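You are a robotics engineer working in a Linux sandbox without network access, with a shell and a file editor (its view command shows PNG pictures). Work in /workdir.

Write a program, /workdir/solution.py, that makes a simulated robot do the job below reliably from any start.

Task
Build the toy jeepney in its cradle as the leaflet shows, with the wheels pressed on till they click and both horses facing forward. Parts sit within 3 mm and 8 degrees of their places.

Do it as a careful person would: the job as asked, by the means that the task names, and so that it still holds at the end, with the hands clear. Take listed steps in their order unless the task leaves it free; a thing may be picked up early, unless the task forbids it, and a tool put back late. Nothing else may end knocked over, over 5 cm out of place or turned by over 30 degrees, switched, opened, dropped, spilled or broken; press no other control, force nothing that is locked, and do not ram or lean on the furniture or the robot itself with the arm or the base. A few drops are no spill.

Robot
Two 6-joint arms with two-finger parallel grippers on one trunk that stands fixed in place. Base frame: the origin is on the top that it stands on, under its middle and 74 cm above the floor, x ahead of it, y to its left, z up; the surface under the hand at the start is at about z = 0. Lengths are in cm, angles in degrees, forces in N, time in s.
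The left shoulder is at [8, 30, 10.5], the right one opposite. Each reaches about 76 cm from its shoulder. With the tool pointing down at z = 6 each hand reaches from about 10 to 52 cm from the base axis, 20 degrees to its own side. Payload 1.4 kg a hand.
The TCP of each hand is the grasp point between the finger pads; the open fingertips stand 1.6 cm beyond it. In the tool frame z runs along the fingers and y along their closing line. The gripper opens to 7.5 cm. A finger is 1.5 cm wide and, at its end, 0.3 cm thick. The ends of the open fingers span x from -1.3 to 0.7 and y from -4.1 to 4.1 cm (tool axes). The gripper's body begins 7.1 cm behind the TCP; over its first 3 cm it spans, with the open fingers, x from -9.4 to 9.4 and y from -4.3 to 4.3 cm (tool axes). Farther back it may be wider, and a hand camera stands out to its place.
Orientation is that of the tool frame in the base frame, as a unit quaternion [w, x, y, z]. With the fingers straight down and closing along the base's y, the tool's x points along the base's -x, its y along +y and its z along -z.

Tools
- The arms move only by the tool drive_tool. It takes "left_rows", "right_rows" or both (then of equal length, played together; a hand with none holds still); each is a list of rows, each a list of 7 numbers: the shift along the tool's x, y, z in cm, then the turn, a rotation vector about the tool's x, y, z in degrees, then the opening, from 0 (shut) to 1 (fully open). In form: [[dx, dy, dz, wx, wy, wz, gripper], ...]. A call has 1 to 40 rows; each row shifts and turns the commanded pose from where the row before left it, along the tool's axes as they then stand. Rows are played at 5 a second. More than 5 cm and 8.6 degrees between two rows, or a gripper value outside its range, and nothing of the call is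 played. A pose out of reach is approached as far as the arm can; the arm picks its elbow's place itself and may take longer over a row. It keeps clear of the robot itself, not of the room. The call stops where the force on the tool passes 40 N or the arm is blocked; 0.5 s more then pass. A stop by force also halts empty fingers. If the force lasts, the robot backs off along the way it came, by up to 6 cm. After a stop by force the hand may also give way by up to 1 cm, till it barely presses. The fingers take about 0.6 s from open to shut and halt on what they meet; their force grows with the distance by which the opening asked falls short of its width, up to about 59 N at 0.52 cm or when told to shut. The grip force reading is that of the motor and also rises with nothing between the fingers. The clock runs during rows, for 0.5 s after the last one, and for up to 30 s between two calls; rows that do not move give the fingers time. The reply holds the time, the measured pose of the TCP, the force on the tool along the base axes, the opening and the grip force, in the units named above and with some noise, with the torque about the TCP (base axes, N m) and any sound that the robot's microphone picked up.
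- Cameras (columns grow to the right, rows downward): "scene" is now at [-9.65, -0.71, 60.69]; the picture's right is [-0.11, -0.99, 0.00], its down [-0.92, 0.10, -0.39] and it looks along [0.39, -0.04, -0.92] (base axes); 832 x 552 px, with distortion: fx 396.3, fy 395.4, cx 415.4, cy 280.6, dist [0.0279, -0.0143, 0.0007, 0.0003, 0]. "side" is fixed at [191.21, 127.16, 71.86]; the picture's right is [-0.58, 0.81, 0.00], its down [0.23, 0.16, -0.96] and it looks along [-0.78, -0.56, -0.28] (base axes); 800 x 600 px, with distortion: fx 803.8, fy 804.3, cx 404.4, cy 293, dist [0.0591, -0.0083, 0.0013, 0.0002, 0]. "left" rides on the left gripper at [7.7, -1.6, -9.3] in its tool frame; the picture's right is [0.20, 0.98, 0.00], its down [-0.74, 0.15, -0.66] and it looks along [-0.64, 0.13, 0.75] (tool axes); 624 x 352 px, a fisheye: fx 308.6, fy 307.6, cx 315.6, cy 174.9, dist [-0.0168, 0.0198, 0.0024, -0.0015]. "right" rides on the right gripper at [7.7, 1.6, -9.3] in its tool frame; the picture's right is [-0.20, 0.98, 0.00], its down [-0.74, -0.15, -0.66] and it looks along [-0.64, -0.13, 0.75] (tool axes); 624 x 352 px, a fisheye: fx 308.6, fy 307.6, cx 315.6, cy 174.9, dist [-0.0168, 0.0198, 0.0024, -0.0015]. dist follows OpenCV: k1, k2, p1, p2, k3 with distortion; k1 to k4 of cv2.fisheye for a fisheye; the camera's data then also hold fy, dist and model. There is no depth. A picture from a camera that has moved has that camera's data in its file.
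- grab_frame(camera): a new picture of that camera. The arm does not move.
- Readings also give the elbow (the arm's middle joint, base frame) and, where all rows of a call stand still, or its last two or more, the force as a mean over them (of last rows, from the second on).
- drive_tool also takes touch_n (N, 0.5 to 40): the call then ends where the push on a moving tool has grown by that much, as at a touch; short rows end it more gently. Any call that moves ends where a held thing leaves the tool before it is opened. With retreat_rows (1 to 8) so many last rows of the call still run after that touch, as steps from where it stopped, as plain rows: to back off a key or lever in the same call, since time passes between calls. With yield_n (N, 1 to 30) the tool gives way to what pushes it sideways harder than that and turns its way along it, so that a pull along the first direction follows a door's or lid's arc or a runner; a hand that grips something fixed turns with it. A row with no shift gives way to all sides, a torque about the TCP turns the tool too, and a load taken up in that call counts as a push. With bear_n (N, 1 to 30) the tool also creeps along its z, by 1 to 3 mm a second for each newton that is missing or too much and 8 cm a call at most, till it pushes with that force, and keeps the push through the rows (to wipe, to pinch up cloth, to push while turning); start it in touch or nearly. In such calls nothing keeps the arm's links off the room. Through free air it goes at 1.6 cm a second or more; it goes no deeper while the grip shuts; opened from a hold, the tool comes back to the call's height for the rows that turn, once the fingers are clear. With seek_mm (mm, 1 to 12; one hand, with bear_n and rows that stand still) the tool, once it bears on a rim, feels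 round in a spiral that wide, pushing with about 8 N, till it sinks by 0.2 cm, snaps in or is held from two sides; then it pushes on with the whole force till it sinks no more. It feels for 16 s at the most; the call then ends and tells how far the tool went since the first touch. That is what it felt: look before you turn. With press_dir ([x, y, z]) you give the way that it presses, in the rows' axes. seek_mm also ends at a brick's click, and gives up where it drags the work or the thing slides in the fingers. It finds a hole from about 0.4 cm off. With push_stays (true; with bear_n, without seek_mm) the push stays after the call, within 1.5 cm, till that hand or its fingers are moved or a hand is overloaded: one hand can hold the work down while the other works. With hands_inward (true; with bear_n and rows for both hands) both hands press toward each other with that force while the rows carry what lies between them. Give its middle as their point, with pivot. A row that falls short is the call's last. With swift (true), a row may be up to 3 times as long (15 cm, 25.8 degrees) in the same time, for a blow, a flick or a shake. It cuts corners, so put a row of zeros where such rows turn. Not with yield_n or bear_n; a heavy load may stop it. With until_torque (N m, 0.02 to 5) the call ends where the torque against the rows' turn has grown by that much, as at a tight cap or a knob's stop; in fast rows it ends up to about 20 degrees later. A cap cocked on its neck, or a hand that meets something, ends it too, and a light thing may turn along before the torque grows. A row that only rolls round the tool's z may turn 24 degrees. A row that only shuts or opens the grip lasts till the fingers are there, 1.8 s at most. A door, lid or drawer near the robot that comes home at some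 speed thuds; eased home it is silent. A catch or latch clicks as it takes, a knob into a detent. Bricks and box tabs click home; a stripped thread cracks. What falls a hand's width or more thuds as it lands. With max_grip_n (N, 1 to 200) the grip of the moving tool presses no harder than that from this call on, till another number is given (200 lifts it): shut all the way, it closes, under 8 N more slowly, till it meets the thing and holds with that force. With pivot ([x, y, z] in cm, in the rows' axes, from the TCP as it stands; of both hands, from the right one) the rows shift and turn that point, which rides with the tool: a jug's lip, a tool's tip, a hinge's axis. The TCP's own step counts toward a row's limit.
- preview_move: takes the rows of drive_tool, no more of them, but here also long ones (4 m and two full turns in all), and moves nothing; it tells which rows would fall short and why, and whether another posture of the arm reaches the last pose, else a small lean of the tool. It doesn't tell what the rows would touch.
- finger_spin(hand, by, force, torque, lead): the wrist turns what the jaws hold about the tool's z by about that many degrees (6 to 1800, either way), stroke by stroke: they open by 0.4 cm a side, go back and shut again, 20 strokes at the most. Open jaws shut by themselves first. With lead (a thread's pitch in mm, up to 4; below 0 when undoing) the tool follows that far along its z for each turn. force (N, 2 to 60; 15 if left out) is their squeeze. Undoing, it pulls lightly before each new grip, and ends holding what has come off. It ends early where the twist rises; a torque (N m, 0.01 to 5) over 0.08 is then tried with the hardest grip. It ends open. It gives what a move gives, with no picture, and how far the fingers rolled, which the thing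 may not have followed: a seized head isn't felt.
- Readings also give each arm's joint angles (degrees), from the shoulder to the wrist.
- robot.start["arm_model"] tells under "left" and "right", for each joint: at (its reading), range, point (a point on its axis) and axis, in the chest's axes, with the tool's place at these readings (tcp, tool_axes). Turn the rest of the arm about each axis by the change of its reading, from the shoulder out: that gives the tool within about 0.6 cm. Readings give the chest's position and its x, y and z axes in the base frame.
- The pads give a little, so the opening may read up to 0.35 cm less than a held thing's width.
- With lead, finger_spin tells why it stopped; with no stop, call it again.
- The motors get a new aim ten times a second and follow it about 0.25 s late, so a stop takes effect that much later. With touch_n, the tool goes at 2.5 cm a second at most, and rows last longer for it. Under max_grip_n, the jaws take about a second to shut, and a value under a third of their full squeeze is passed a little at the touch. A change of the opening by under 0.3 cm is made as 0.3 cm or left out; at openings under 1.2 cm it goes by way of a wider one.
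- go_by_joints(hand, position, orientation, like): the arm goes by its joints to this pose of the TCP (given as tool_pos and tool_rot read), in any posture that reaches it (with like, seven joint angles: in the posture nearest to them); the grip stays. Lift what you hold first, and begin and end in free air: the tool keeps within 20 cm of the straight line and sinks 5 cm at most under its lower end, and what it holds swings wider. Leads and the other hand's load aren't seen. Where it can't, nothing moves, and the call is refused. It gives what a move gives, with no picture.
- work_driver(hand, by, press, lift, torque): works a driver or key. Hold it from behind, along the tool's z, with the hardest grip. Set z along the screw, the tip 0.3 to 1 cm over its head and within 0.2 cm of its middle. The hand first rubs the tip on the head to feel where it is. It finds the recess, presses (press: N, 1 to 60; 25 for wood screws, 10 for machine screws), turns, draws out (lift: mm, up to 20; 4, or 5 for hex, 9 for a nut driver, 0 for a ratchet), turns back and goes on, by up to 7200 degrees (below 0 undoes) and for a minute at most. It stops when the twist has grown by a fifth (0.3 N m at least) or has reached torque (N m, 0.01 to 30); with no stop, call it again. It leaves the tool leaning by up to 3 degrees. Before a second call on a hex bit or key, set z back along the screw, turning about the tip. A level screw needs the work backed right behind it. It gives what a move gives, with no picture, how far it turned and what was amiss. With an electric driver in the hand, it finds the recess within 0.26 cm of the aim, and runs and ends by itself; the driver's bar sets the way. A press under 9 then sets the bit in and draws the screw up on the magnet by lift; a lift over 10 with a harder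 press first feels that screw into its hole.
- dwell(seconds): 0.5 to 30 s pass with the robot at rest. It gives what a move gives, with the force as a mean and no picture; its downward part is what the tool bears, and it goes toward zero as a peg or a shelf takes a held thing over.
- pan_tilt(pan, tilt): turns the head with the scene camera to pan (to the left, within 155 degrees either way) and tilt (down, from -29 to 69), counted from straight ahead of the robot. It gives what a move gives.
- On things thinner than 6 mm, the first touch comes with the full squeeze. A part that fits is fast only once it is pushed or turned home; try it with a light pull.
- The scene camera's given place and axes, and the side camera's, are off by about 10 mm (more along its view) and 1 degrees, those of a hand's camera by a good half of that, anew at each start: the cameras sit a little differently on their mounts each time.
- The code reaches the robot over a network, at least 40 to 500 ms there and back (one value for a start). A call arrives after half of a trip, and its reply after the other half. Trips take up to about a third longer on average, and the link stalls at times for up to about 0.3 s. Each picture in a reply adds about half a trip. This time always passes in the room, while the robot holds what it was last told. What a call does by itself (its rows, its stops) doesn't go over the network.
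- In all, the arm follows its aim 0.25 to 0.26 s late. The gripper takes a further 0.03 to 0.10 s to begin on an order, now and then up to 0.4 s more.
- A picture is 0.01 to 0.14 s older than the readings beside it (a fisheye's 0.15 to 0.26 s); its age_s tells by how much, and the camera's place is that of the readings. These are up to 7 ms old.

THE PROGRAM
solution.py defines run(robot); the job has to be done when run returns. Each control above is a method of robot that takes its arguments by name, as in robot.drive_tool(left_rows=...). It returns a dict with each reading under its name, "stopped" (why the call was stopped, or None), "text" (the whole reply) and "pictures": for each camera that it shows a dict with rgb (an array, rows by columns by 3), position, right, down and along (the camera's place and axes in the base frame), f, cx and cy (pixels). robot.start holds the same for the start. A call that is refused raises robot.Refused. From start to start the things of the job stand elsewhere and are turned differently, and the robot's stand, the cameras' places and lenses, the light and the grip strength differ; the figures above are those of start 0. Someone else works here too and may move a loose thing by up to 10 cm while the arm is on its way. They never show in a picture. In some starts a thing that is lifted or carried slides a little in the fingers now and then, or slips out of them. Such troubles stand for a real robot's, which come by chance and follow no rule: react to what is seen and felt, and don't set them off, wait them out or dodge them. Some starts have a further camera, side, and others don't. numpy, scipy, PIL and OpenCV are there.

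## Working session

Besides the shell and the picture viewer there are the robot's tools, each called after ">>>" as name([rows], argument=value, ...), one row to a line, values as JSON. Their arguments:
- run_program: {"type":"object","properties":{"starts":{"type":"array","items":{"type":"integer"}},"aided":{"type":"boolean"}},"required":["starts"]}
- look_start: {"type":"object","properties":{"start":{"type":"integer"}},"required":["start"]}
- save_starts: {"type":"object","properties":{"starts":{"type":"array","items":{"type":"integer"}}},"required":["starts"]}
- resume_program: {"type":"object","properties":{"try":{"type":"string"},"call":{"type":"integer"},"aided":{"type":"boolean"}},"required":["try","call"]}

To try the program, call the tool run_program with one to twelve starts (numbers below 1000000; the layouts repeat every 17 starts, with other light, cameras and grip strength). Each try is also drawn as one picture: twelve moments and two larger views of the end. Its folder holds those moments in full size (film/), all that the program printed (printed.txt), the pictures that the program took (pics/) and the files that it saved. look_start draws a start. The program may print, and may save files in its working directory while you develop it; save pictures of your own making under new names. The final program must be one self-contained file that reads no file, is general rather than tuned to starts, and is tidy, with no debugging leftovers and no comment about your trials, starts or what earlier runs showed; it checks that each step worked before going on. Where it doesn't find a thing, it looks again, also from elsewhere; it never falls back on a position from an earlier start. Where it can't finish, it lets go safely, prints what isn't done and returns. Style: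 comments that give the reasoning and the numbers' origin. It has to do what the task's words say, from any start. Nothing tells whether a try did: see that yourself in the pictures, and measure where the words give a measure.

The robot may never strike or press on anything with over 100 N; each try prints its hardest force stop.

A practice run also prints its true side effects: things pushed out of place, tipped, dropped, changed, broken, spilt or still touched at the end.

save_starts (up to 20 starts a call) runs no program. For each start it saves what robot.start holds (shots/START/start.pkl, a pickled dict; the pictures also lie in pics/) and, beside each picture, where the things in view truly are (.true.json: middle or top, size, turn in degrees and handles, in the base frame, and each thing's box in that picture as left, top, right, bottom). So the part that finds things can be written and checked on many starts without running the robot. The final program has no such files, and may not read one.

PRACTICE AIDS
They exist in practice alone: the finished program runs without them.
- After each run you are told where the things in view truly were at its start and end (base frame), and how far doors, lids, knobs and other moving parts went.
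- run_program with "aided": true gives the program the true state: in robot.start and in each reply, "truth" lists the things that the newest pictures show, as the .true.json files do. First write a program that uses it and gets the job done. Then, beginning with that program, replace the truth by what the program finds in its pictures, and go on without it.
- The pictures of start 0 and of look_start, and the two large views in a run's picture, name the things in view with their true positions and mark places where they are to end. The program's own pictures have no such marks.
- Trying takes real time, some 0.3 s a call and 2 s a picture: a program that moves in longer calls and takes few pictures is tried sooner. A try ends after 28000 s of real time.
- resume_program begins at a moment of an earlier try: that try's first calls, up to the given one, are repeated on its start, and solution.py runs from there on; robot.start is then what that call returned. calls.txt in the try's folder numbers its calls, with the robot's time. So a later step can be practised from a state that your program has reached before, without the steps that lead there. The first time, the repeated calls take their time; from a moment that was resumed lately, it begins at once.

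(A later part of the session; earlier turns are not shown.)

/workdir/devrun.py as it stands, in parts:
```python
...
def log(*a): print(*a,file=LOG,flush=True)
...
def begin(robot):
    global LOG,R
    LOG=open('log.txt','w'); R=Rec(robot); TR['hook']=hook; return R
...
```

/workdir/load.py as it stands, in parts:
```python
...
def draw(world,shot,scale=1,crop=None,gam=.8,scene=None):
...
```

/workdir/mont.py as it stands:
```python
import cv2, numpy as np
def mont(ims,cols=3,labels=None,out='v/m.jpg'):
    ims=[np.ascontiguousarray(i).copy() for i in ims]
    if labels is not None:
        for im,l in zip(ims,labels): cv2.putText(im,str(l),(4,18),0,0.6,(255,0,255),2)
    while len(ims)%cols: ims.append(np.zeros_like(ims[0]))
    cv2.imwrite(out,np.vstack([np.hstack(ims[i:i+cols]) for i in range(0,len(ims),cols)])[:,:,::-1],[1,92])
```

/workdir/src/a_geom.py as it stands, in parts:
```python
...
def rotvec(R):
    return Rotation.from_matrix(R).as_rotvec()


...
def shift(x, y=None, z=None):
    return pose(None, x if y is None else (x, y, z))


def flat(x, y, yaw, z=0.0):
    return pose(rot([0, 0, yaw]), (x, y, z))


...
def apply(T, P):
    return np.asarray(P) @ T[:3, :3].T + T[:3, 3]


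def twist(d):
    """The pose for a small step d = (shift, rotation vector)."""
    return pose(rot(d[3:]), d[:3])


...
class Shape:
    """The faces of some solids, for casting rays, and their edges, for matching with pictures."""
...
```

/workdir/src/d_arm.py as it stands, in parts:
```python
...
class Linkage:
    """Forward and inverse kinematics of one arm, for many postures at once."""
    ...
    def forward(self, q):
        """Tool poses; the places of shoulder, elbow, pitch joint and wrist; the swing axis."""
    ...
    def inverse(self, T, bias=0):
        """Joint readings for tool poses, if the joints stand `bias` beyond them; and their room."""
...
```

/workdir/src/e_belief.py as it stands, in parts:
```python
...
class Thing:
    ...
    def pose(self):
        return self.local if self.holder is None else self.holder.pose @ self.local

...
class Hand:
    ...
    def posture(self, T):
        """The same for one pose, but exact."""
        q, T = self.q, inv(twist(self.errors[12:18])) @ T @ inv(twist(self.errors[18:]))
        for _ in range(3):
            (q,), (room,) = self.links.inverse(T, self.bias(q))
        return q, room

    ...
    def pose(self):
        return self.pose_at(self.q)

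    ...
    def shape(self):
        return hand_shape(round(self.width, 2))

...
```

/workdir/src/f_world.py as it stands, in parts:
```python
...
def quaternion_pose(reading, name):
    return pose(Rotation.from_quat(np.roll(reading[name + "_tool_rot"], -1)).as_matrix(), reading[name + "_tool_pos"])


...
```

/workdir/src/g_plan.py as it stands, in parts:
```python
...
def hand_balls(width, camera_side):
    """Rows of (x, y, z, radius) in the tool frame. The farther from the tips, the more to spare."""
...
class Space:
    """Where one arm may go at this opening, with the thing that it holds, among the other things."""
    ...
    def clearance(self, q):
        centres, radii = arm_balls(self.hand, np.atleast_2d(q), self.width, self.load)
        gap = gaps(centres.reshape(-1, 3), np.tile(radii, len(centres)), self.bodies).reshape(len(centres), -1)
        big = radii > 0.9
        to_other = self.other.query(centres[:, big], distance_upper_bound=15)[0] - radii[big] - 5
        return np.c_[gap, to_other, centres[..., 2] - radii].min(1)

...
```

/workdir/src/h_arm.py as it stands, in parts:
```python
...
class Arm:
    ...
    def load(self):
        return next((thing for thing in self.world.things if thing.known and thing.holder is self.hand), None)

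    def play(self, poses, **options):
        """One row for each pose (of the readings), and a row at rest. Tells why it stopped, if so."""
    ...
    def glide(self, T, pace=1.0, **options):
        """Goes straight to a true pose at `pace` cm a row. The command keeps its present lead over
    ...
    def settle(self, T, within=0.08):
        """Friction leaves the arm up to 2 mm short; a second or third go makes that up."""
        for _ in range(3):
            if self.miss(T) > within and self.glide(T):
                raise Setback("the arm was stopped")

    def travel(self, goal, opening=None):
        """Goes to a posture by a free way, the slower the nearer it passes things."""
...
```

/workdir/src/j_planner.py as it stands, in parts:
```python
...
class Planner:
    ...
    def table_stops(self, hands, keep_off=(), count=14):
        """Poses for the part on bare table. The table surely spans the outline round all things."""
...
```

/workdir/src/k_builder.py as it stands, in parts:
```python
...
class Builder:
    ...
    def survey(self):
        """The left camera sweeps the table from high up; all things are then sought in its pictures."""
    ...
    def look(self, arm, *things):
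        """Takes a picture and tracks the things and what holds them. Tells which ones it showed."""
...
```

>>> run_program(starts=[10,7], aided=true)

```text
start 10: the program ran to its end; ended at 161 s after 102 calls; force stops 0; side effects: jeep chassis tipped; jeep bench1 is still touched; picture: runs/008_start10/film.png
truly, at the start (base frame, cm): side panel middle [30.2, 57.5, 3.9], turned -3.0 degrees; toy horse middle [43.7, 57.4, 2.6], turned 87.0 degrees; toy bench middle [37.7, 67.3, 1.1], turned -3.0 degrees; side panel middle [29.9, 10.3, 3.9], turned -1.0 degrees; toy horse middle [43.4, 9.2, 2.6], turned -91.0 degrees; toy bench middle [40.1, 75.7, 1.1], turned 96.0 degrees; windscreen middle [43.3, 49.7, 3.9], turned -3.0 degrees; toy bonnet middle [21.1, 73.2, 2.0], turned 113.0 degrees; toy roof middle [21.6, -5.1, 1.5], turned 132.0 degrees; route sign middle [37.4, 26.5, 1.3], turned -147.0 degrees; toy wheel middle [25.5, 49.7, 3.0], turned -3.0 degrees; toy wheel middle [33.9, 49.3, 3.0], turned -3.0 degrees; toy wheel middle [25.8, 18.4, 3.0], turned 178.0 degrees; toy wheel middle [34.3, 18.2, 3.0], turned 178.0 degrees; parts board middle [34.0, 53.3, 0.8], turned -93.0 degrees; jeepney chassis middle [31.1, 35.0, 3.8], turned 0.0 degrees
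truly, at the end (base frame, cm): side panel middle [30.3, 57.7, 3.9], turned -3.0 degrees; toy horse middle [43.8, 57.6, 2.6], turned 87.0 degrees; toy bench middle [37.7, 67.3, 1.1], turned -3.0 degrees; side panel middle [29.8, 10.3, 3.9], turned -1.0 degrees; toy horse middle [43.4, 9.2, 2.6], turned -91.0 degrees; toy bench middle [40.0, 75.4, 2.3], turned 96.0 degrees; windscreen middle [43.7, 49.9, 3.9], turned -3.0 degrees; toy bonnet middle [21.1, 73.2, 2.0], turned 113.0 degrees; toy roof middle [21.6, -5.1, 1.5], turned 132.0 degrees; route sign middle [37.4, 26.5, 1.3], turned -147.0 degrees; toy wheel middle [22.3, 43.5, 2.0], turned 60.0 degrees; toy wheel middle [34.0, 49.5, 3.0], turned 6.0 degrees; toy wheel middle [22.0, 29.3, 0.7], turned 90.0 degrees; toy wheel middle [34.3, 18.1, 3.0], turned 178.0 degrees; parts board middle [34.1, 53.5, 0.8], turned -93.0 degrees; jeepney chassis middle [32.2, 45.5, 4.2], turned -16.0 degrees
4 bench Setback('this grip does not suit the place')

start 7: the program ran to its end; ended at 191 s after 132 calls; force stops 0; side effects: jeep bench0 is still touched; picture: runs/008_start7/film.png
truly, at the start (base frame, cm): side panel middle [27.9, 53.2, 3.9], turned 5.0 degrees; toy horse middle [41.3, 55.0, 2.6], turned 95.0 degrees; toy bench middle [42.6, 38.1, 1.1], turned 162.0 degrees; side panel middle [22.6, -1.5, 3.9], turned 11.0 degrees; toy horse middle [36.0, 0.5, 2.6], turned -79.0 degrees; toy bench middle [52.6, 59.4, 1.1], turned 69.0 degrees; windscreen middle [41.9, 47.3, 3.9], turned 5.0 degrees; toy bonnet middle [9.0, 59.0, 2.0], turned -122.0 degrees; toy roof middle [43.2, -21.1, 1.5], turned 62.0 degrees; route sign middle [38.0, 15.6, 1.3], turned 64.0 degrees; toy wheel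 middle [24.3, 44.9, 3.0], turned 5.0 degrees; toy wheel middle [32.8, 45.6, 3.0], turned 5.0 degrees; toy wheel middle [16.9, 5.5, 3.0], turned -169.0 degrees; toy wheel middle [25.2, 7.2, 3.0], turned -169.0 degrees; parts board middle [32.2, 49.5, 0.8], turned -85.0 degrees; parts board middle [25.8, 3.2, 0.8], turned -79.0 degrees
truly, at the end (base frame, cm): side panel middle [27.9, 53.2, 3.9], turned 5.0 degrees; toy horse middle [41.3, 55.0, 2.6], turned 95.0 degrees; toy bench middle [42.7, 37.9, 2.4], turned 162.0 degrees; side panel middle [22.6, -1.7, 3.9], turned 12.0 degrees; toy horse middle [36.0, 0.5, 2.6], turned -78.0 degrees; toy bench middle [41.8, 23.1, 5.9], turned 0.0 degrees; windscreen middle [42.0, 47.3, 3.9], turned 5.0 degrees; toy bonnet middle [9.0, 59.0, 2.0], turned -122.0 degrees; toy roof middle [43.2, -21.1, 1.5], turned 62.0 degrees; route sign middle [38.0, 15.6, 1.3], turned 64.0 degrees; toy wheel middle [27.3, 30.1, 3.0], turned 0.0 degrees; toy wheel middle [32.8, 45.6, 3.0], turned 5.0 degrees; toy wheel middle [27.0, 18.1, 0.7], turned 92.0 degrees; toy wheel middle [25.1, 7.1, 3.0], turned -168.0 degrees; jeepney chassis middle [36.2, 25.0, 3.8], turned 0.0 degrees; parts board middle [32.3, 49.6, 0.8], turned -85.0 degrees
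5 bench Setback('this grip does not suit the place')
```

View /workdir/runs/008_start10/film.png

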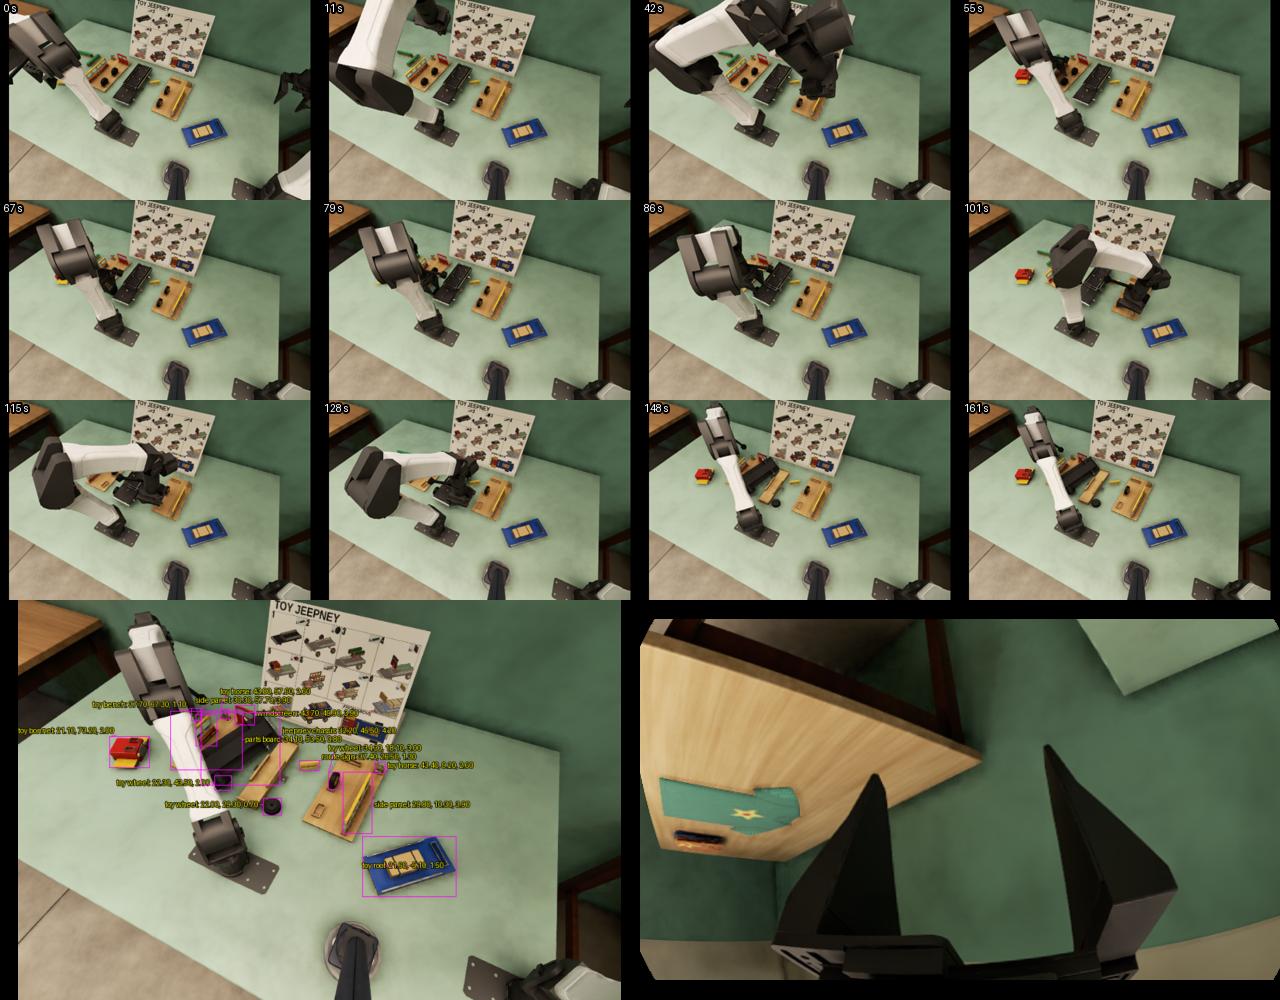

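```bash
cd /workdir; sed -n '/CHECKPOINT 0/,/CHECKPOINT 1/p' runs/008_start7/log.txt | cut -c1-230; sed -n '/CHECKPOINT 2/,/CHECKPOINT 3/p' runs/008_start7/log.txt | tail -14 | cut -c1-230; sed -n '/CHECKPOINT 2/,/CHECKPOINT 3/p' runs/008_start10/log.txt | tail -14 | cut -c1-230
```

```text
CHECKPOINT 0 call 18
  18   16.6 MOVE wheel left cost 0.4 grip 0.00 0.21 0.90 | 122.0 -122.0 10.7 skew 0 0 0 to chassis
  19   42.0 r rows 9  lag -0.20 0.01 -0.02 | 0.1 -0.2 -0.3 F 0 0 0 w 7.51  
  20   49.5 l rows 34  lag -0.02 -0.07 -0.06 | 0.4 0.2 -0.3 F 0 -1 1 w 5.55  
  21   49.5   look hand 0.85/0.8/548, left board 0.61/3.4/714, wheel 0.78/2.7/228
  22   51.0 l rows 2  lag 0.03 -0.03 -0.03 | 0.1 0.2 0.2 F 0 -2 -0 w 5.55  
  23   52.4 l rows 4  lag 0.02 -0.12 0.26 | 0.0 0.3 0.2 F -1 1 2 w 5.55  
  24   52.4   look hand 0.87/0.7/556, left board 0.61/1.5/873, wheel 0.74/1.1/245
  25   53.9 l rows 2  lag -0.01 -0.16 0.17 | 0.1 -0.0 0.1 F -1 0 1 w 5.55  
  26   55.4 l rows 5  lag 0.02 -0.15 0.46 | -0.0 0.0 -0.3 F -2 0 11 w 5.51  
  27   56.4 l rows 2  lag -0.25 -0.06 0.57 | -0.4 -0.1 -0.7 F -0 0 20 w 5.51  
  28   57.4 l rows 2  lag -0.34 -0.08 0.66 | -0.6 -0.3 -0.7 F -1 -2 23 w 5.51  
  29   59.3 l rows 3  lag -0.41 -0.03 0.67 | -0.3 -0.5 -1.3 F -3 -1 22 w 4.29  
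  29   59.3   gripped 4.29 of 4.36 off 0.16 -0.01 -0.11 | -0.2 0.4 0.5
  30   60.8 l rows 5  lag -0.06 -0.05 -0.08 | -0.5 -0.3 -0.5 F 1 0 -1 w 4.29  
  31   60.8   look hand 0.83/0.5/496, wheel 0.67/2.4/277
  32   63.3 l rows 7  lag 0.04 -0.25 -0.17 | 0.4 -0.0 -0.1 F 2 2 1 w 4.29  
  33   63.3   look hand 0.93/0.3/526, wheel 0.83/2.1/289, chassis 0.62/3.5/768
  34   64.7 l rows 2  lag 0.02 -0.15 -0.07 | 0.0 -0.2 -0.2 F 2 1 0 w 4.29  
  35   65.7 l rows 2  lag -0.04 -0.10 0.01 | -0.2 -0.1 -0.5 F 2 2 0 w 4.29  
  36   66.7 l rows 2  lag -0.03 -0.09 -0.00 | -0.1 0.1 -0.3 F -2 -1 -0 w 4.29  
  37   66.7   look hand 0.92/0.3/520, wheel 0.80/0.9/280, chassis 0.52/1.8/887
  38   68.3 l rows 4  lag 0.03 -0.19 -0.00 | 0.5 0.1 -0.0 F 1 2 0 w 4.29  
  39   69.3 l rows 2  lag 0.12 -0.13 -0.03 | 0.2 0.3 0.1 F 0 0 -0 w 4.29  
  40   70.3 l rows 2  lag 0.22 -0.07 -0.03 | 0.1 0.2 0.1 F -2 -1 -2 w 4.29  
  41   71.3 l rows 2  lag 0.24 -0.02 -0.01 | 0.1 0.2 -0.1 F 0 1 -1 w 4.29  
  42   71.3   look hand 0.91/0.3/524, wheel 0.71/0.7/193, chassis 0.48/1.3/899
  43   72.7 l rows 2  lag 0.23 0.04 -0.00 | 0.3 0.6 -0.3 F 3 4 1 w 4.29  
  44   73.6 l rows 2  lag 0.33 0.05 0.01 | -0.0 1.1 -0.2 F 3 1 2 w 4.29  
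  45   74.6 l rows 2  lag 0.38 0.03 -0.06 | -0.1 1.4 0.1 F -2 -0 0 w 4.29  
  46   76.6 l rows 7  lag 0.65 -0.08 -0.20 | 0.2 1.8 -0.2 F 3 5 -0 w 4.29  
  46   76.6   seated -0.08 0.17 -0.18 | 0.4 0.1 -0.3 in hand -0.44 0.03 1.47 | -121.2 122.2 -11.4
  47   79.0 l rows 9 {'bear_n': 25} lag 0.00 0.00 0.00 | 0.0 0.0 0.0 F -6 26 21 w 4.25  heard: snap
  47   79.0   seated -0.22 -0.18 -0.42 | 8.9 -0.4 0.7 in hand -0.44 0.03 1.47 | -121.2 122.2 -11.4
  48   79.0   look hand 0.95/0.9/394, wheel 0.80/3.8/111, chassis 0.47/5.9/1089
  48   79.0   seated -0.04 0.22 -0.25 | 8.9 -0.6 0.6 in hand -0.46 0.04 1.47 | -121.3 122.3 -11.3
  49   80.7 l rows 3  lag 0.01 -0.09 -0.13 | 0.2 0.3 0.2 F -5 21 17 w 5.07  
  50   82.7 l rows 7  lag -2.25 -0.16 -0.17 | -0.5 -9.2 -0.2 F -0 1 -2 w 5.07  
  51   82.7   look hand 0.93/0.3/515, chassis! 0.13/1.6/1216, wheel! 0.81/6.8/99
  51   82.7   LEFT wheel -0.13 0.25 -0.39 | 9.3 -0.4 0.8
CHECKPOINT 1 call 51
  73  115.5 l rows 3  lag 3.32 0.21 2.38 | 0.8 9.7 -0.9 F 2 -4 0 w 4.22  
  74  116.5 l rows 2  lag 3.28 0.20 2.40 | 1.0 9.8 -0.8 F 2 -3 -0 w 4.22  
  75  116.5   look hand 0.81/0.2/503, wheel 0.66/0.6/219, chassis! 0.19/2.3/828
  76  118.7 l rows 6  lag 4.20 0.04 2.18 | 1.2 12.0 -0.7 F -2 -5 2 w 4.22  
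  76  118.7   seated -0.03 0.80 -0.20 | 2.2 -0.0 0.1 in hand 0.22 0.05 1.52 | -122.5 122.9 -9.6
  77  121.1 l rows 9 {'bear_n': 25} lag 0.00 0.00 0.00 | 0.0 0.0 0.0 F -4 -20 8 w 4.22  
  77  121.1   seated 0.04 0.07 -0.84 | 12.1 -2.2 1.3 in hand 0.22 0.05 1.52 | -122.5 122.9 -9.6
  78  121.1   look hand 0.87/0.3/396, wheel! 0.01/0.2/91, chassis! 0.20/3.4/1119
  78  121.1   seated 0.04 0.07 -0.84 | 12.1 -2.2 1.3 in hand 0.22 0.06 1.52 | -122.5 122.9 -9.7
  79  122.9 l rows 3  lag -0.63 -0.16 0.09 | 0.2 -1.4 -0.2 F -2 -14 9 w 5.07  
  80  124.9 l rows 7  lag -3.03 0.26 0.15 | 0.1 -11.3 -1.0 F -1 -1 -2 w 5.03  
  81  124.9   look hand 0.85/0.5/534, chassis! 0.15/2.4/1375
  81  124.9   LEFT wheel -0.19 -0.55 -0.78 | 10.8 -1.9 1.1
CHECKPOINT 3 call 81
  76  122.5 l rows 2  lag 3.90 -0.17 2.94 | 0.9 11.8 1.9 F 1 -1 -2 w 4.23  
  77  123.5 l rows 2  lag 3.87 -0.22 2.93 | 1.2 11.7 1.8 F 0 -0 -1 w 4.23  
  78  123.5   look hand 0.76/0.5/491, wheel 0.74/0.6/157, chassis! 0.21/3.6/1280
  79  126.0 l rows 6  lag 4.86 -0.29 2.45 | 1.5 13.9 1.8 F 0 -7 3 w 4.23  
  79  126.0   seated -0.09 0.80 -0.45 | 2.2 0.3 -0.1 in hand -0.34 0.03 1.38 | -121.4 121.8 -10.9
  80  128.4 l rows 9 {'bear_n': 25} lag 0.00 0.00 0.00 | 0.0 0.0 0.0 F -2 -22 13 w 4.23  
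  80  128.4   seated -0.08 0.10 -0.96 | 12.4 0.0 0.3 in hand -0.34 0.03 1.38 | -121.4 121.8 -10.9
  81  128.4   look hand 0.88/0.7/335, wheel! 0.00/0.0/72, chassis! 0.21/0.8/1318
  81  128.4   seated -0.08 0.10 -0.96 | 12.4 0.0 0.3 in hand -0.35 0.03 1.38 | -121.4 121.8 -10.9
  82  130.3 l rows 3  lag 0.02 -0.42 0.00 | 1.2 -0.1 0.2 F 1 -20 12 w 5.17  
  83  132.4 l rows 7  lag -2.12 -0.24 0.17 | 1.0 -9.5 -1.5 F 1 -3 -2 w 5.06  
  84  132.4   look hand 0.88/0.3/627, chassis! 0.11/5.3/1412, wheel 0.45/1.7/72
  84  132.4   LEFT wheel -0.38 0.17 -0.90 | 11.9 1.1 1.4
CHECKPOINT 3 call 84
```

```bash
cd /workdir; ls runs/008_start10/film | tr '\n' ' '; cat > ov.py <<'E'
# overlays of looks: ov.py run n1 n2 ... [x=scale] [c=x,y,w,h] [raw] [cols=3]
from load import *
a=sys.argv[2:]; o=dict(x.split('=') for x in a if '=' in x); run=glob.glob(f'/workdir/runs/*{sys.argv[1]}')[-1]; ims=[]; ns=[x for x in a if x.isdigit()]
sc=float(o.get('x',1)); crop=eval(o['c']) if 'c' in o else None
for n in ns:
    im,lens,scene=pickle.load(open(f'{run}/o{int(n):04d}.pkl','rb')); lens.image=im
    ims.append(draw(None,Shot(None,None,None,lens),sc,crop,float(o.get('g',.75)),[] if 'raw' in a else [(Shape(s),T) for s,T in scene]))
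mont(ims,int(o.get('cols',3)),ns)
E
python - <<'E'
import cv2,glob
f=sorted(glob.glob('/workdir/runs/008_start10/film/*'))
im=cv2.imread([x for x in f if '161' in x or '11' in x][-1]); print(im.shape)
h,w=im.shape[:2]; c=im[int(h*.25):int(h*.6),int(w*.27):int(w*.55)]
cv2.imwrite('/workdir/v/a.jpg',cv2.resize(c,None,fx=4,fy=4,interpolation=cv2.INTER_CUBIC))
E
python ov.py 008_start7 24 31 42 48 51 75; grep -B6 gripped runs/008_start*/log.txt | grep -v look | cut -c13-130 | awk 'NR%7!=0' | head -50
```

```text
00_0s.png 01_11s.png 02_42s.png 03_55s.png 04_67s.png 05_79s.png 06_86s.png 07_101s.png 08_115s.png 09_128s.png 10_148s.png 11_161s.png (400, 640, 3)
rt10/log.txt-  26   54.8 l rows 2  lag 0.01 -0.20 0.05 | 0.2 -0.0 -0.4 F 0 1 1 w 5.52  
rt10/log.txt-  27   56.4 l rows 5  lag -0.14 -0.14 0.36 | 0.0 -0.2 -0.4 F -0 3 10 w 5.5  
rt10/log.txt-  28   57.5 l rows 2  lag -0.34 -0.04 0.60 | -0.5 -0.7 -0.4 F -1 0 14 w 5.5  
rt10/log.txt-  29   58.5 l rows 2  lag -0.46 0.13 0.73 | -1.2 -0.9 -0.6 F -2 0 18 w 5.5  
rt10/log.txt-  30   59.5 l rows 2  lag -0.46 0.27 0.83 | -2.0 -1.0 -0.8 F -4 -2 19 w 5.5  
rt10/log.txt-  31   61.2 l rows 3  lag -0.45 0.12 0.86 | -1.2 -0.9 -0.6 F -2 -2 20 w 4.28  

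rt10/log.txt-  61  104.1 l rows 2  lag 3.21 -0.42 5.31 | 1.1 11.7 1.6 F -1 -0 -2 w 5.57  
rt10/log.txt-  62  105.7 l rows 5  lag 3.51 -0.52 5.71 | 1.3 11.8 1.6 F 1 -1 11 w 5.54  
rt10/log.txt-  63  106.7 l rows 2  lag 3.54 -0.67 5.91 | 1.9 11.8 1.9 F -2 1 19 w 5.54  
rt10/log.txt-  64  107.8 l rows 2  lag 3.43 -0.77 6.03 | 2.3 11.7 1.9 F -0 1 22 w 5.54  
rt10/log.txt-  65  108.8 l rows 2  lag 3.34 -0.78 6.08 | 2.6 11.2 1.8 F 0 2 22 w 5.54  
rt10/log.txt:  66  110.2   gripped 4.23 of 4.36 off 0.05 -0.07 -0.03 | -0.1 0.6 -0.3

rt10/log.txt-  95  152.4 l rows 2  lag 15.50 1.15 12.98 | -4.2 17.5 -12.9 F 6 6 1 w 2.76  
rt10/log.txt-  96  154.1 l rows 5  lag 16.52 2.06 13.23 | -5.0 17.9 -12.3 F -1 -2 0 w 2.76  
rt10/log.txt-  97  155.3 l rows 3  lag 16.26 1.57 12.88 | -4.7 17.7 -12.2 F 7 6 0 w 2.76  
rt10/log.txt-  98  156.3 l rows 2  lag 16.47 1.74 13.10 | -5.1 17.6 -12.2 F -6 -6 -1 w 2.76  
rt10/log.txt- 100  158.9 l rows 3  lag 16.38 1.66 12.96 | -5.1 17.7 -12.1 F -4 -3 -1 w 1.54  
rt10/log.txt: 100  158.9   gripped 1.54 of 1.5 off 0.10 0.09 0.12 | -0.0 -0.0 -0.1

rt7/log.txt-  25   53.9 l rows 2  lag -0.01 -0.16 0.17 | 0.1 -0.0 0.1 F -1 0 1 w 5.55  
rt7/log.txt-  26   55.4 l rows 5  lag 0.02 -0.15 0.46 | -0.0 0.0 -0.3 F -2 0 11 w 5.51  
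rt7/log.txt-  27   56.4 l rows 2  lag -0.25 -0.06 0.57 | -0.4 -0.1 -0.7 F -0 0 20 w 5.51  
rt7/log.txt-  29   59.3 l rows 3  lag -0.41 -0.03 0.67 | -0.3 -0.5 -1.3 F -3 -1 22 w 4.29  
rt7/log.txt:  29   59.3   gripped 4.29 of 4.36 off 0.16 -0.01 -0.11 | -0.2 0.4 0.5

rt7/log.txt-  58   97.6 l rows 2  lag 2.29 1.48 4.74 | -0.6 9.3 -1.8 F -0 -1 0 w 5.59  
rt7/log.txt-  59   99.2 l rows 5  lag 2.73 1.42 5.29 | -0.5 9.6 -1.9 F 1 -4 9 w 5.55  
rt7/log.txt-  60  100.2 l rows 2  lag 2.05 1.38 5.68 | 0.1 8.3 -1.6 F -2 2 16 w 5.55  
rt7/log.txt-  62  102.2 l rows 2  lag 1.82 0.95 6.23 | 2.1 7.1 -0.9 F -2 2 24 w 5.55  
rt7/log.txt-  63  103.6 l rows 3  lag 2.20 1.17 6.14 | 1.5 7.8 -0.4 F -0 3 24 w 4.22  
rt7/log.txt:  63  103.6   gripped 4.22 of 4.36 off -0.56 -0.06 -0.11 | -0.5 -0.8 -0.9

rt7/log.txt-  91  142.8 l rows 2  lag 3.55 1.27 8.75 | 2.1 9.3 -16.8 F -9 -5 -3 w 2.74  
rt7/log.txt-  92  144.6 l rows 6  lag 3.92 1.11 8.72 | 2.6 9.4 -16.4 F 1 -1 0 w 2.74  
rt7/log.txt-  94  146.7 l rows 2  lag 3.50 0.87 8.26 | 3.2 8.9 -17.0 F -0 1 -1 w 2.74  
rt7/log.txt-  95  147.7 l rows 2  lag 3.86 1.15 8.55 | 2.5 9.3 -17.1 F -6 -3 -2 w 2.74  
rt7/log.txt-  96  149.0 l rows 3  lag 3.87 1.21 8.56 | 2.3 9.4 -17.2 F -6 -4 -2 w 1.52  
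rt7/log.txt:  96  149.0   gripped 1.52 of 1.5 off -0.21 -0.23 -0.37 | 0.9 -0.5 0.1

rt7/log.txt- 125  183.9 l rows 2  lag -3.42 1.13 5.58 | 8.8 -8.3 -15.1 F -6 -0 -0 w 2.7  
rt7/log.txt- 127  186.4 l rows 2  lag -3.98 0.78 5.67 | 8.8 -8.3 -15.2 F 1 1 2 w 2.7  
rt7/log.txt- 128  187.4 l rows 2  lag -3.90 0.70 5.50 | 8.9 -8.2 -15.2 F -6 -0 -0 w 2.7  
rt7/log.txt- 129  188.4 l rows 2  lag -3.92 0.69 5.34 | 9.0 -8.3 -15.2 F 5 2 -0 w 2.7  
rt7/log.txt- 130  189.7 l rows 3  lag -3.95 0.70 5.34 | 9.0 -8.3 -15.2 F 5 1 0 w 1.52  
rt7/log.txt: 130  189.7   gripped 1.52 of 1.5 off 0.02 -0.00 0.16 | -0.1 0.1 -0.0
```

View /workdir/v/a.jpg

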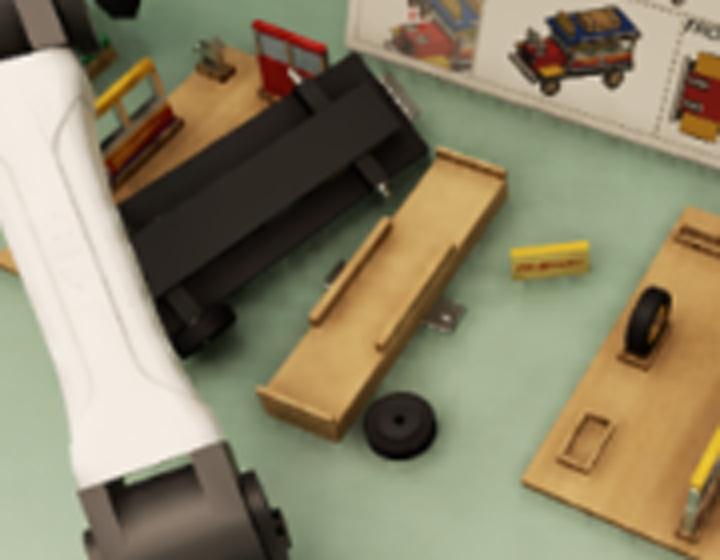

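View /workdir/v/m.jpg

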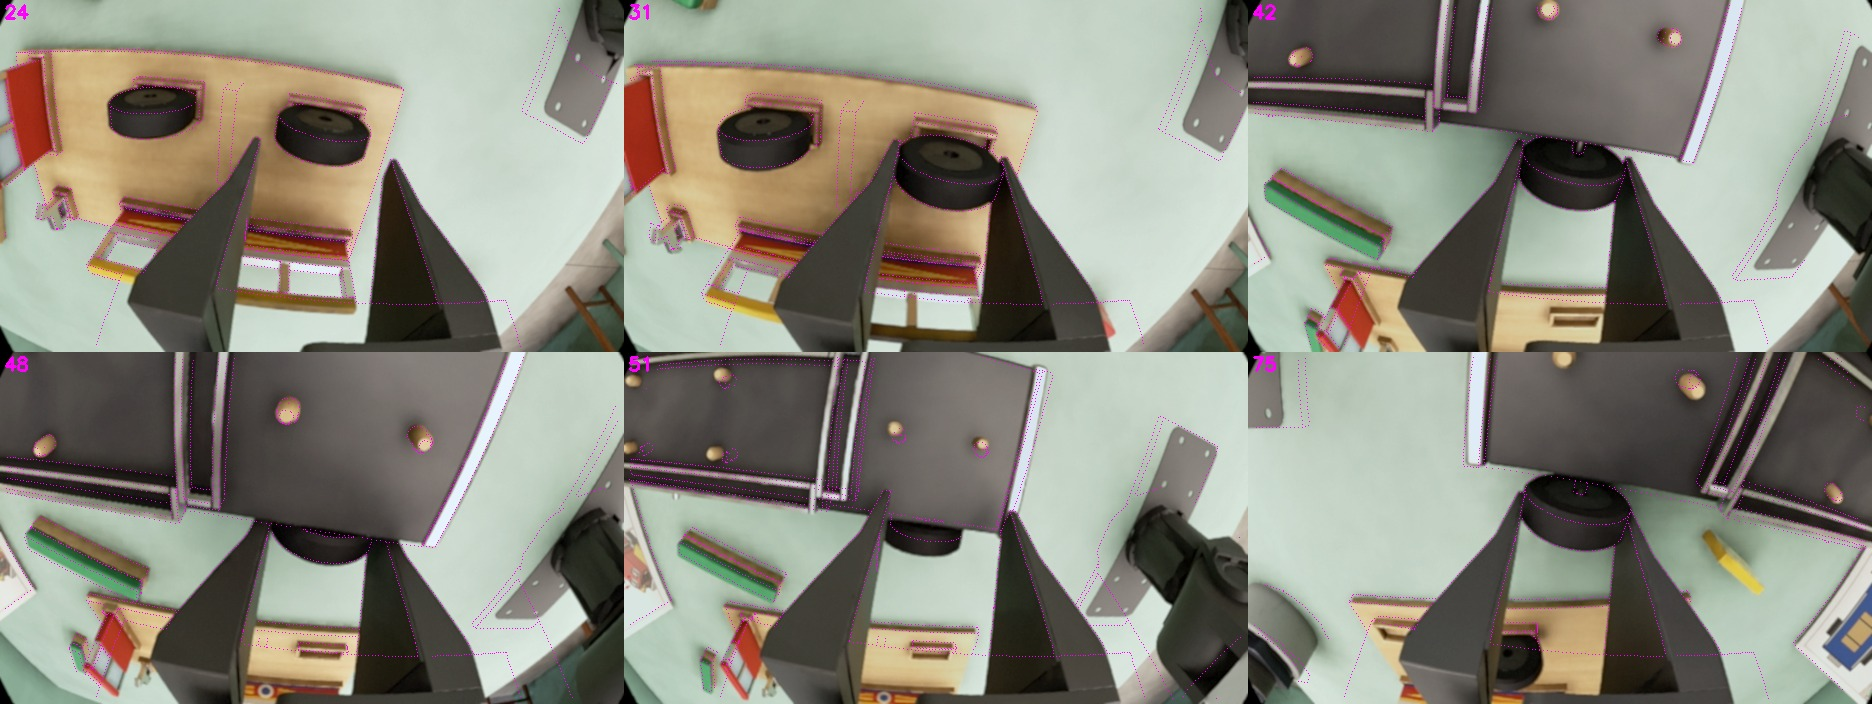

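```bash
cd /workdir; cat > rec.py <<'E'
import pickle,glob
def rec(run):
    run=glob.glob(f'/workdir/runs/*{run}')[-1]; f=open(run+'/rec.pkl','rb'); L=[]
    while True:
        try: L.append(pickle.load(f))
        except EOFError: return run,L
E
python - <<'E'
from load import *
from rec import rec
for name in ('008_start7','008_start10'):
    run,L=rec(name)
    for n in range(19,52):
        if not os.path.exists(f'{run}/o{n:04d}.pkl'): continue
        _,_,scene=pickle.load(open(f'{run}/o{n:04d}.pkl','rb'))
        tr=L[n][2]['truth']; ch=scene[5][1]
        if n<23: C=[t for r in L for t in r[2].get('truth',[]) if 'chassis' in t['name']][0]; C=flat(*C['centre'][:2],C['yaw']*DEG)
        wh=[(C@inv(ch)@T)[:3,3] for s,T in scene if len(s)==3 and len(s[0][0])==24]
        hand=C@inv(ch)@scene[1][1]; w=min(wh,key=lambda p:np.linalg.norm(p-hand[:3,3]))
        t=min([t for t in tr if 'wheel' in t['name']],key=lambda t:np.linalg.norm(t['centre']-w))
        print(n,'wheel',w,'true',t['centre'],t['size'],'pad',apply(hand,PAD),'tipz',apply(hand,[0,0,1.6])[2].round(2))
E
```

```text
21 wheel [24.1  44.81  3.01] true [24.3, 44.9, 3.0] [4.4, 4.4, 1.4] pad [24.03 46.12  7.06] tipz 6.38
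24 wheel [24.11 44.81  3.  ] true [24.3, 44.9, 3.0] [4.4, 4.4, 1.4] pad [23.96 45.51  5.52] tipz 4.85
31 wheel [24.15 45.05  3.58] true [24.4, 45.1, 3.5] [4.4, 4.4, 1.4] pad [24.16 45.03  3.85] tipz 3.18
33 wheel [27.16 32.13  3.43] true [27.1, 32.0, 3.7] [4.4, 4.4, 1.4] pad [27.18 31.95  3.98] tipz 3.32
37 wheel [27.22 31.95  3.01] true [27.2, 31.8, 3.3] [4.4, 4.4, 1.4] pad [27.26 31.74  3.61] tipz 2.94
42 wheel [27.27 31.24  2.99] true [27.3, 31.1, 3.3] [4.4, 4.4, 1.4] pad [27.3  31.02  3.61] tipz 2.94
48 wheel [27.16 30.27  2.75] true [27.1, 30.0, 3.0] [4.4, 4.4, 1.4] pad [27.2  29.93  3.33] tipz 2.64
51 wheel [27.07 30.3   2.61] true [27.3, 29.9, 4.5] [4.4, 4.4, 1.4] pad [26.68 27.53  8.  ] tipz 7.33
21 wheel [25.42 49.74  3.02] true [25.5, 49.7, 3.0] [4.4, 4.4, 1.4] pad [25.21 51.1  12.  ] tipz 11.33
23 wheel [25.44 49.74  3.01] true [25.5, 49.7, 3.0] [4.4, 4.4, 1.4] pad [25.46 50.88  7.51] tipz 6.84
25 wheel [25.45 49.74  3.01] true [25.5, 49.7, 3.0] [4.4, 4.4, 1.4] pad [25.34 50.48  5.22] tipz 4.56
33 wheel [25.35 49.98  3.34] true [25.4, 50.0, 3.3] [4.4, 4.4, 1.4] pad [25.36 50.04  3.7 ] tipz 3.03
35 wheel [22.14 42.19  3.63] true [22.0, 42.0, 4.0] [4.4, 4.4, 1.4] pad [22.15 42.15  4.17] tipz 3.51
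39 wheel [22.2  41.83  2.95] true [22.1, 41.7, 3.3] [4.4, 4.4, 1.4] pad [22.21 41.76  3.53] tipz 2.86
44 wheel [22.26 41.25  2.95] true [22.2, 41.0, 3.3] [4.4, 4.4, 1.4] pad [22.27 41.17  3.54] tipz 2.87
50 wheel [22.02 39.69  2.51] true [22.1, 40.0, 3.0] [4.4, 4.4, 1.4] pad [22.05 39.5   3.07] tipz 2.37
```

```bash
cd /workdir; python ov.py 008_start7 31 42 x=3 c=230,90,220,150 cols=2 g=.5; cp v/m.jpg v/a.jpg;  python ov.py 008_start7 31 42 x=3 c=230,90,220,150 cols=2 g=.5 raw; python -c "
import cv2,numpy as np
cv2.imwrite('v/m.jpg',np.vstack([cv2.imread('v/a.jpg'),cv2.imread('v/m.jpg')]))"
```

```text
(no output)
```

View /workdir/v/m.jpg

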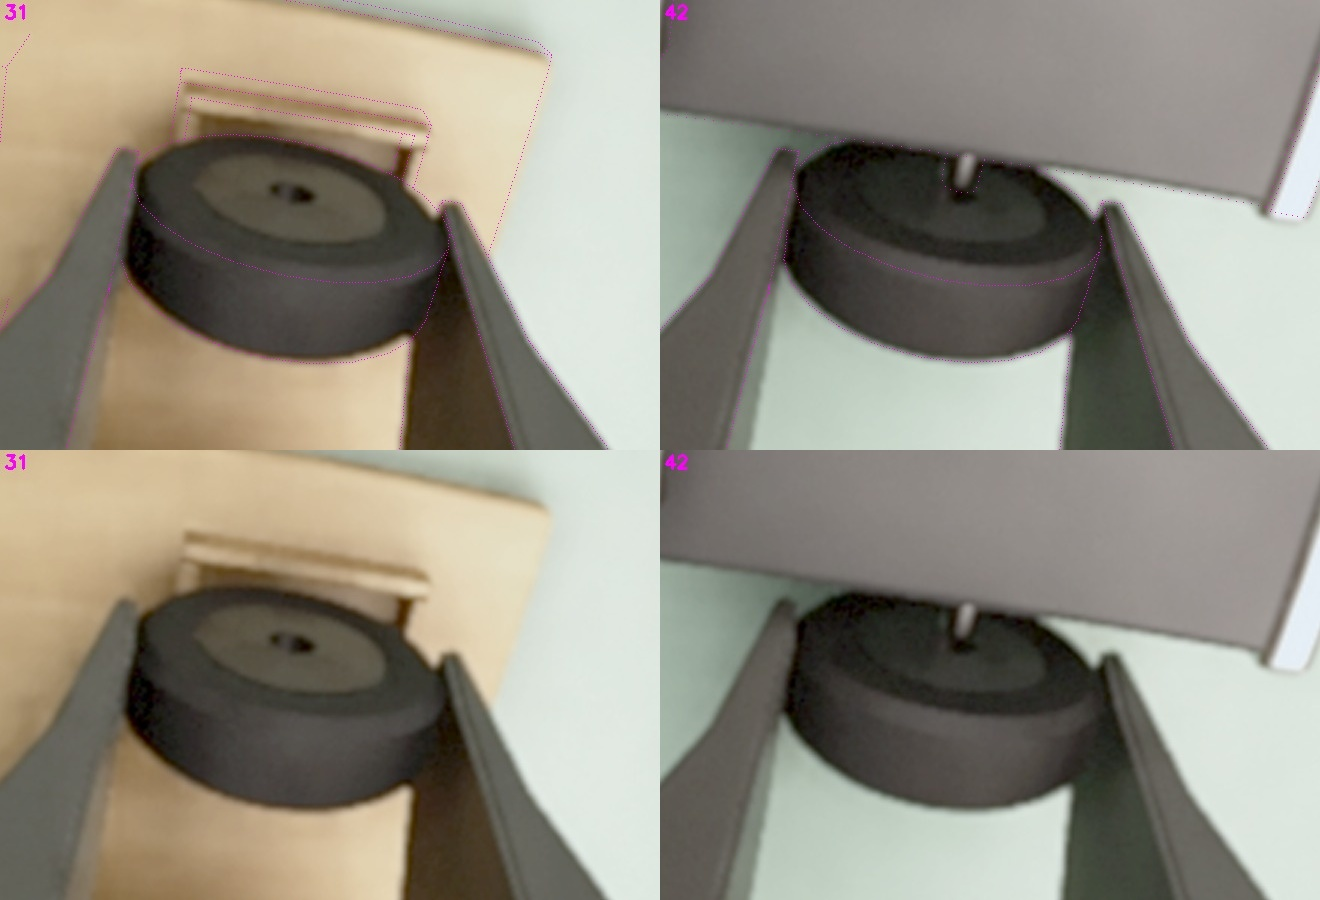

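```bash
cd /workdir; python - <<'E'
from load import *
from rec import rec
for name,ns in (('008_start7',(25,26,27,28,29,58,59,60,61,62,47,49,77)),('008_start10',(26,27,28,29,30,61,62,63,64,65))):
    run,L=rec(name)
    for n in ns:
        r=L[n][2]; T=quaternion_pose(r,'left'); R=T[:3,:3]; F=R.T@r['left_ft_force']; M=R.T@r['left_torque']*100
        print(n,'F',F.round(0),'M',M.round(0),'at',(np.cross(F,M)/(F@F)).round(1) if F@F>50 else '', r.get('left_mean force',''))
# stiffness from calls before the first bear
A=[]
for name in ('008_start7','008_start10'):
    run,L=rec(name); K=Linkage(L[0][2]['arm_model']['left']); C=quaternion_pose(L[0][2],'left')
    for n,(k,a,r) in enumerate(L):
        if k!='drive_tool' or 'left_rows' not in a: continue
        if 'bear_n' in a: break
        for w in a['left_rows']: C=C@twist(np.r_[w[:3],np.array(w[3:6])*DEG])
        T=quaternion_pose(r,'left'); q=K.inverse(T)[0][0]; dq=K.inverse(C)[0][0]-q
        N=K.forward(q+1e-5*np.eye(6))[0]; J=np.array([np.r_[(x[:3,3]-T[:3,3])/100,rotvec(x[:3,:3]@T[:3,:3].T)] for x in N])*1e5
        A.append(np.r_[dq/DEG,-J@np.r_[r['left_ft_force'],r['left_torque']]])
A=np.array(A)
for j in range(6):
    p=np.polyfit(A[:,j],A[:,6+j],1); print(j,'Nm/deg',p.round(3),'resid',(A[:,6+j]-np.polyval(p,A[:,j])).std().round(3),'range deg',A[:,j].min().round(2),A[:,j].max().round(2))
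E
```

```text
25 F [ 0.  1. -1.] M [ 4.  5. -5.] at  
26 F [  1.   2. -11.] M [ 43. -86.  -5.] at [-7.8 -3.8 -1.6] 
27 F [  3.  -1. -20.] M [ -14. -145.   11.] at [-7.1  0.6 -1. ] 
28 F [  5.   0. -22.] M [  -2. -161.   10.] at [-6.8 -0.  -1.6] 
29 F [  5.   2. -22.] M [  20. -153.   12.] at [-6.6 -1.  -1.5] [-2.46, -1.6, 22.43]
58 F [-1. -0. -1.] M [-3. -2. -3.] at  
59 F [-3. -0. -9.] M [-44. -46.   3.] at [-4.5  4.4  1.4] 
60 F [  4.  -3. -16.] M [ -86. -102.    4.] at [-5.8  4.8 -2.7] 
61 F [  4.  -2. -18.] M [ -96. -107.   -6.] at [-5.5  5.  -1.7] 
62 F [  5.  -3. -24.] M [-123. -133.    0.] at [-5.3  4.9 -1.6] 
47 F [-24.   7. -22.] M [ 71.  63. -27.] at [ 1.  -2.  -1.8] [-3.46, 20.04, 14.95]
49 F [-19.   7. -18.] M [ 34.  20. -27.] at [ 0.2 -1.6 -0.8] [-4.82, 20.9, 16.91]
77 F [-21.  -2.  -6.] M [ 16.  43. -20.] at [ 0.6 -1.1 -1.9] [-2.77, -15.54, 6.81]
26 F [-1. -0. -1.] M [-3.  4.  3.] at  
27 F [ -1.   1. -10.] M [ 52. -76.  -7.] at [-7.6 -5.2  0.3] 
28 F [  3.   1. -14.] M [  59. -104.   -7.] at [-7.1 -3.9 -1.8] 
29 F [  4.   3. -17.] M [  83. -133.   -2.] at [-7.2 -4.4 -2.2] 
30 F [  6.   4. -18.] M [  91. -151.    0.] at [-7.2 -4.3 -3.2] 
61 F [-1. -1.  2.] M [-4.  1. -2.] at  
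62 F [  1.   1. -11.] M [-48. -85.   3.] at [-7.5  4.2 -0.4] 
63 F [  5.  -2. -18.] M [  -4. -149.   -8.] at [-7.4  0.3 -2.2] 
64 F [  6.  -0. -21.] M [ -28. -178.   -9.] at [-7.8  1.3 -2.2] 
65 F [  7.   0. -21.] M [ -12. -173.   -5.] at [-7.4  0.6 -2.3] 
0 Nm/deg [ 0.1  -0.17] resid 0.291 range deg -0.77 0.88
1 Nm/deg [5.06 0.06] resid 1.102 range deg -0.37 1.12
2 Nm/deg [1.73 0.83] resid 1.291 range deg -1.21 0.8
3 Nm/deg [0.37 0.25] resid 0.462 range deg -1.77 1.49
4 Nm/deg [ 0.18 -0.03] resid 0.135 range deg -1.67 2.1
5 Nm/deg [0.04 0.01] resid 0.086 range deg -1.19 1.0
```

```bash
cd /workdir; cp solution.py sol_main.py; cat > solution.py <<'E'
import sys; sys.path.insert(0,'/workdir')
import devrun
from devrun import *
def run(robot):
    R=begin(robot); B=Builder(R); B.survey(); arm=B.use(B.left.hand); H=arm.hand; out=[]
    which=0 if B.chassis.pose[1,3]<30 else 1
    P=np.array([[22,62,0],[18,-0,0]][0]) if which==0 else None
    spot=Planner(B.world,B.roof).table_stops([H],count=1)[0][:3,3]*(1,1,0); log('spot',spot)
    az=np.arctan2(*(spot-H.links.foot)[1::-1])
    tests=[(0,0,0),(0,-25,0),(0,-35,0),(0,-45,0),(0,-55,0),(0,-65,0),(0,30,0),(0,45,0),(0,55,0),(0,0,0)] if which==0 else [(0,0,0),(20,0,0),(35,0,0),(50,0,0),(65,0,0),(-50,0,0),(-65,0,0),(20,0,7.5),(35,0,7.5),(20,-35,4),(0,0,0)]
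    for a,b,w in tests:
        best=None
        for yaw in np.arange(0,360,15)*DEG:
            Rm=rot([0,0,az+yaw])@np.diag([-1,1,-1.])@rot(np.array([a,b,0])*DEG)
            bl=hand_balls(float(w),-1.); h=-((bl[:,:3]@Rm[2])-bl[:,3]).min()
            T=pose(Rm,spot+(0,0,h+2.2)); q,room=H.posture(T); c=Space(B.world,H,w).clearance(q)[0]
            sc=min(room,.3)*3+min(c,2.1)-.1*np.abs(q-arm.q).sum()
            if room>.1 and (best is None or sc>best[0]): best=(sc,q,T,h)
        _,q,T,h=best
        try: arm.travel(q,w)
        except Setback as e: log('skip',a,b,e); continue
        arm.settle(T,.15); B.look(arm,B.chassis,*B.boards.values())
        for k in range(12):
            arm.glide(shift(0,0,-.3)@(T:=T) ,.3) if False else arm.play([arm.command@shift(arm.reading[:3,:3].T@[0,0,-.35])])
            F=np.array(arm.reply['left_ft_force']); Rr=arm.reading[:3,:3]
            out.append(((a,b,w),h,H.pose,arm.reading,arm.command,F,np.array(arm.reply['left_torque'])))
            if F[2]>14 or arm.reply['stopped']: break
        arm.play([shift(0,0,3)@arm.command])
    pickle.dump(out,open('out.pkl','wb'))
E
```

```text
(no output)
```

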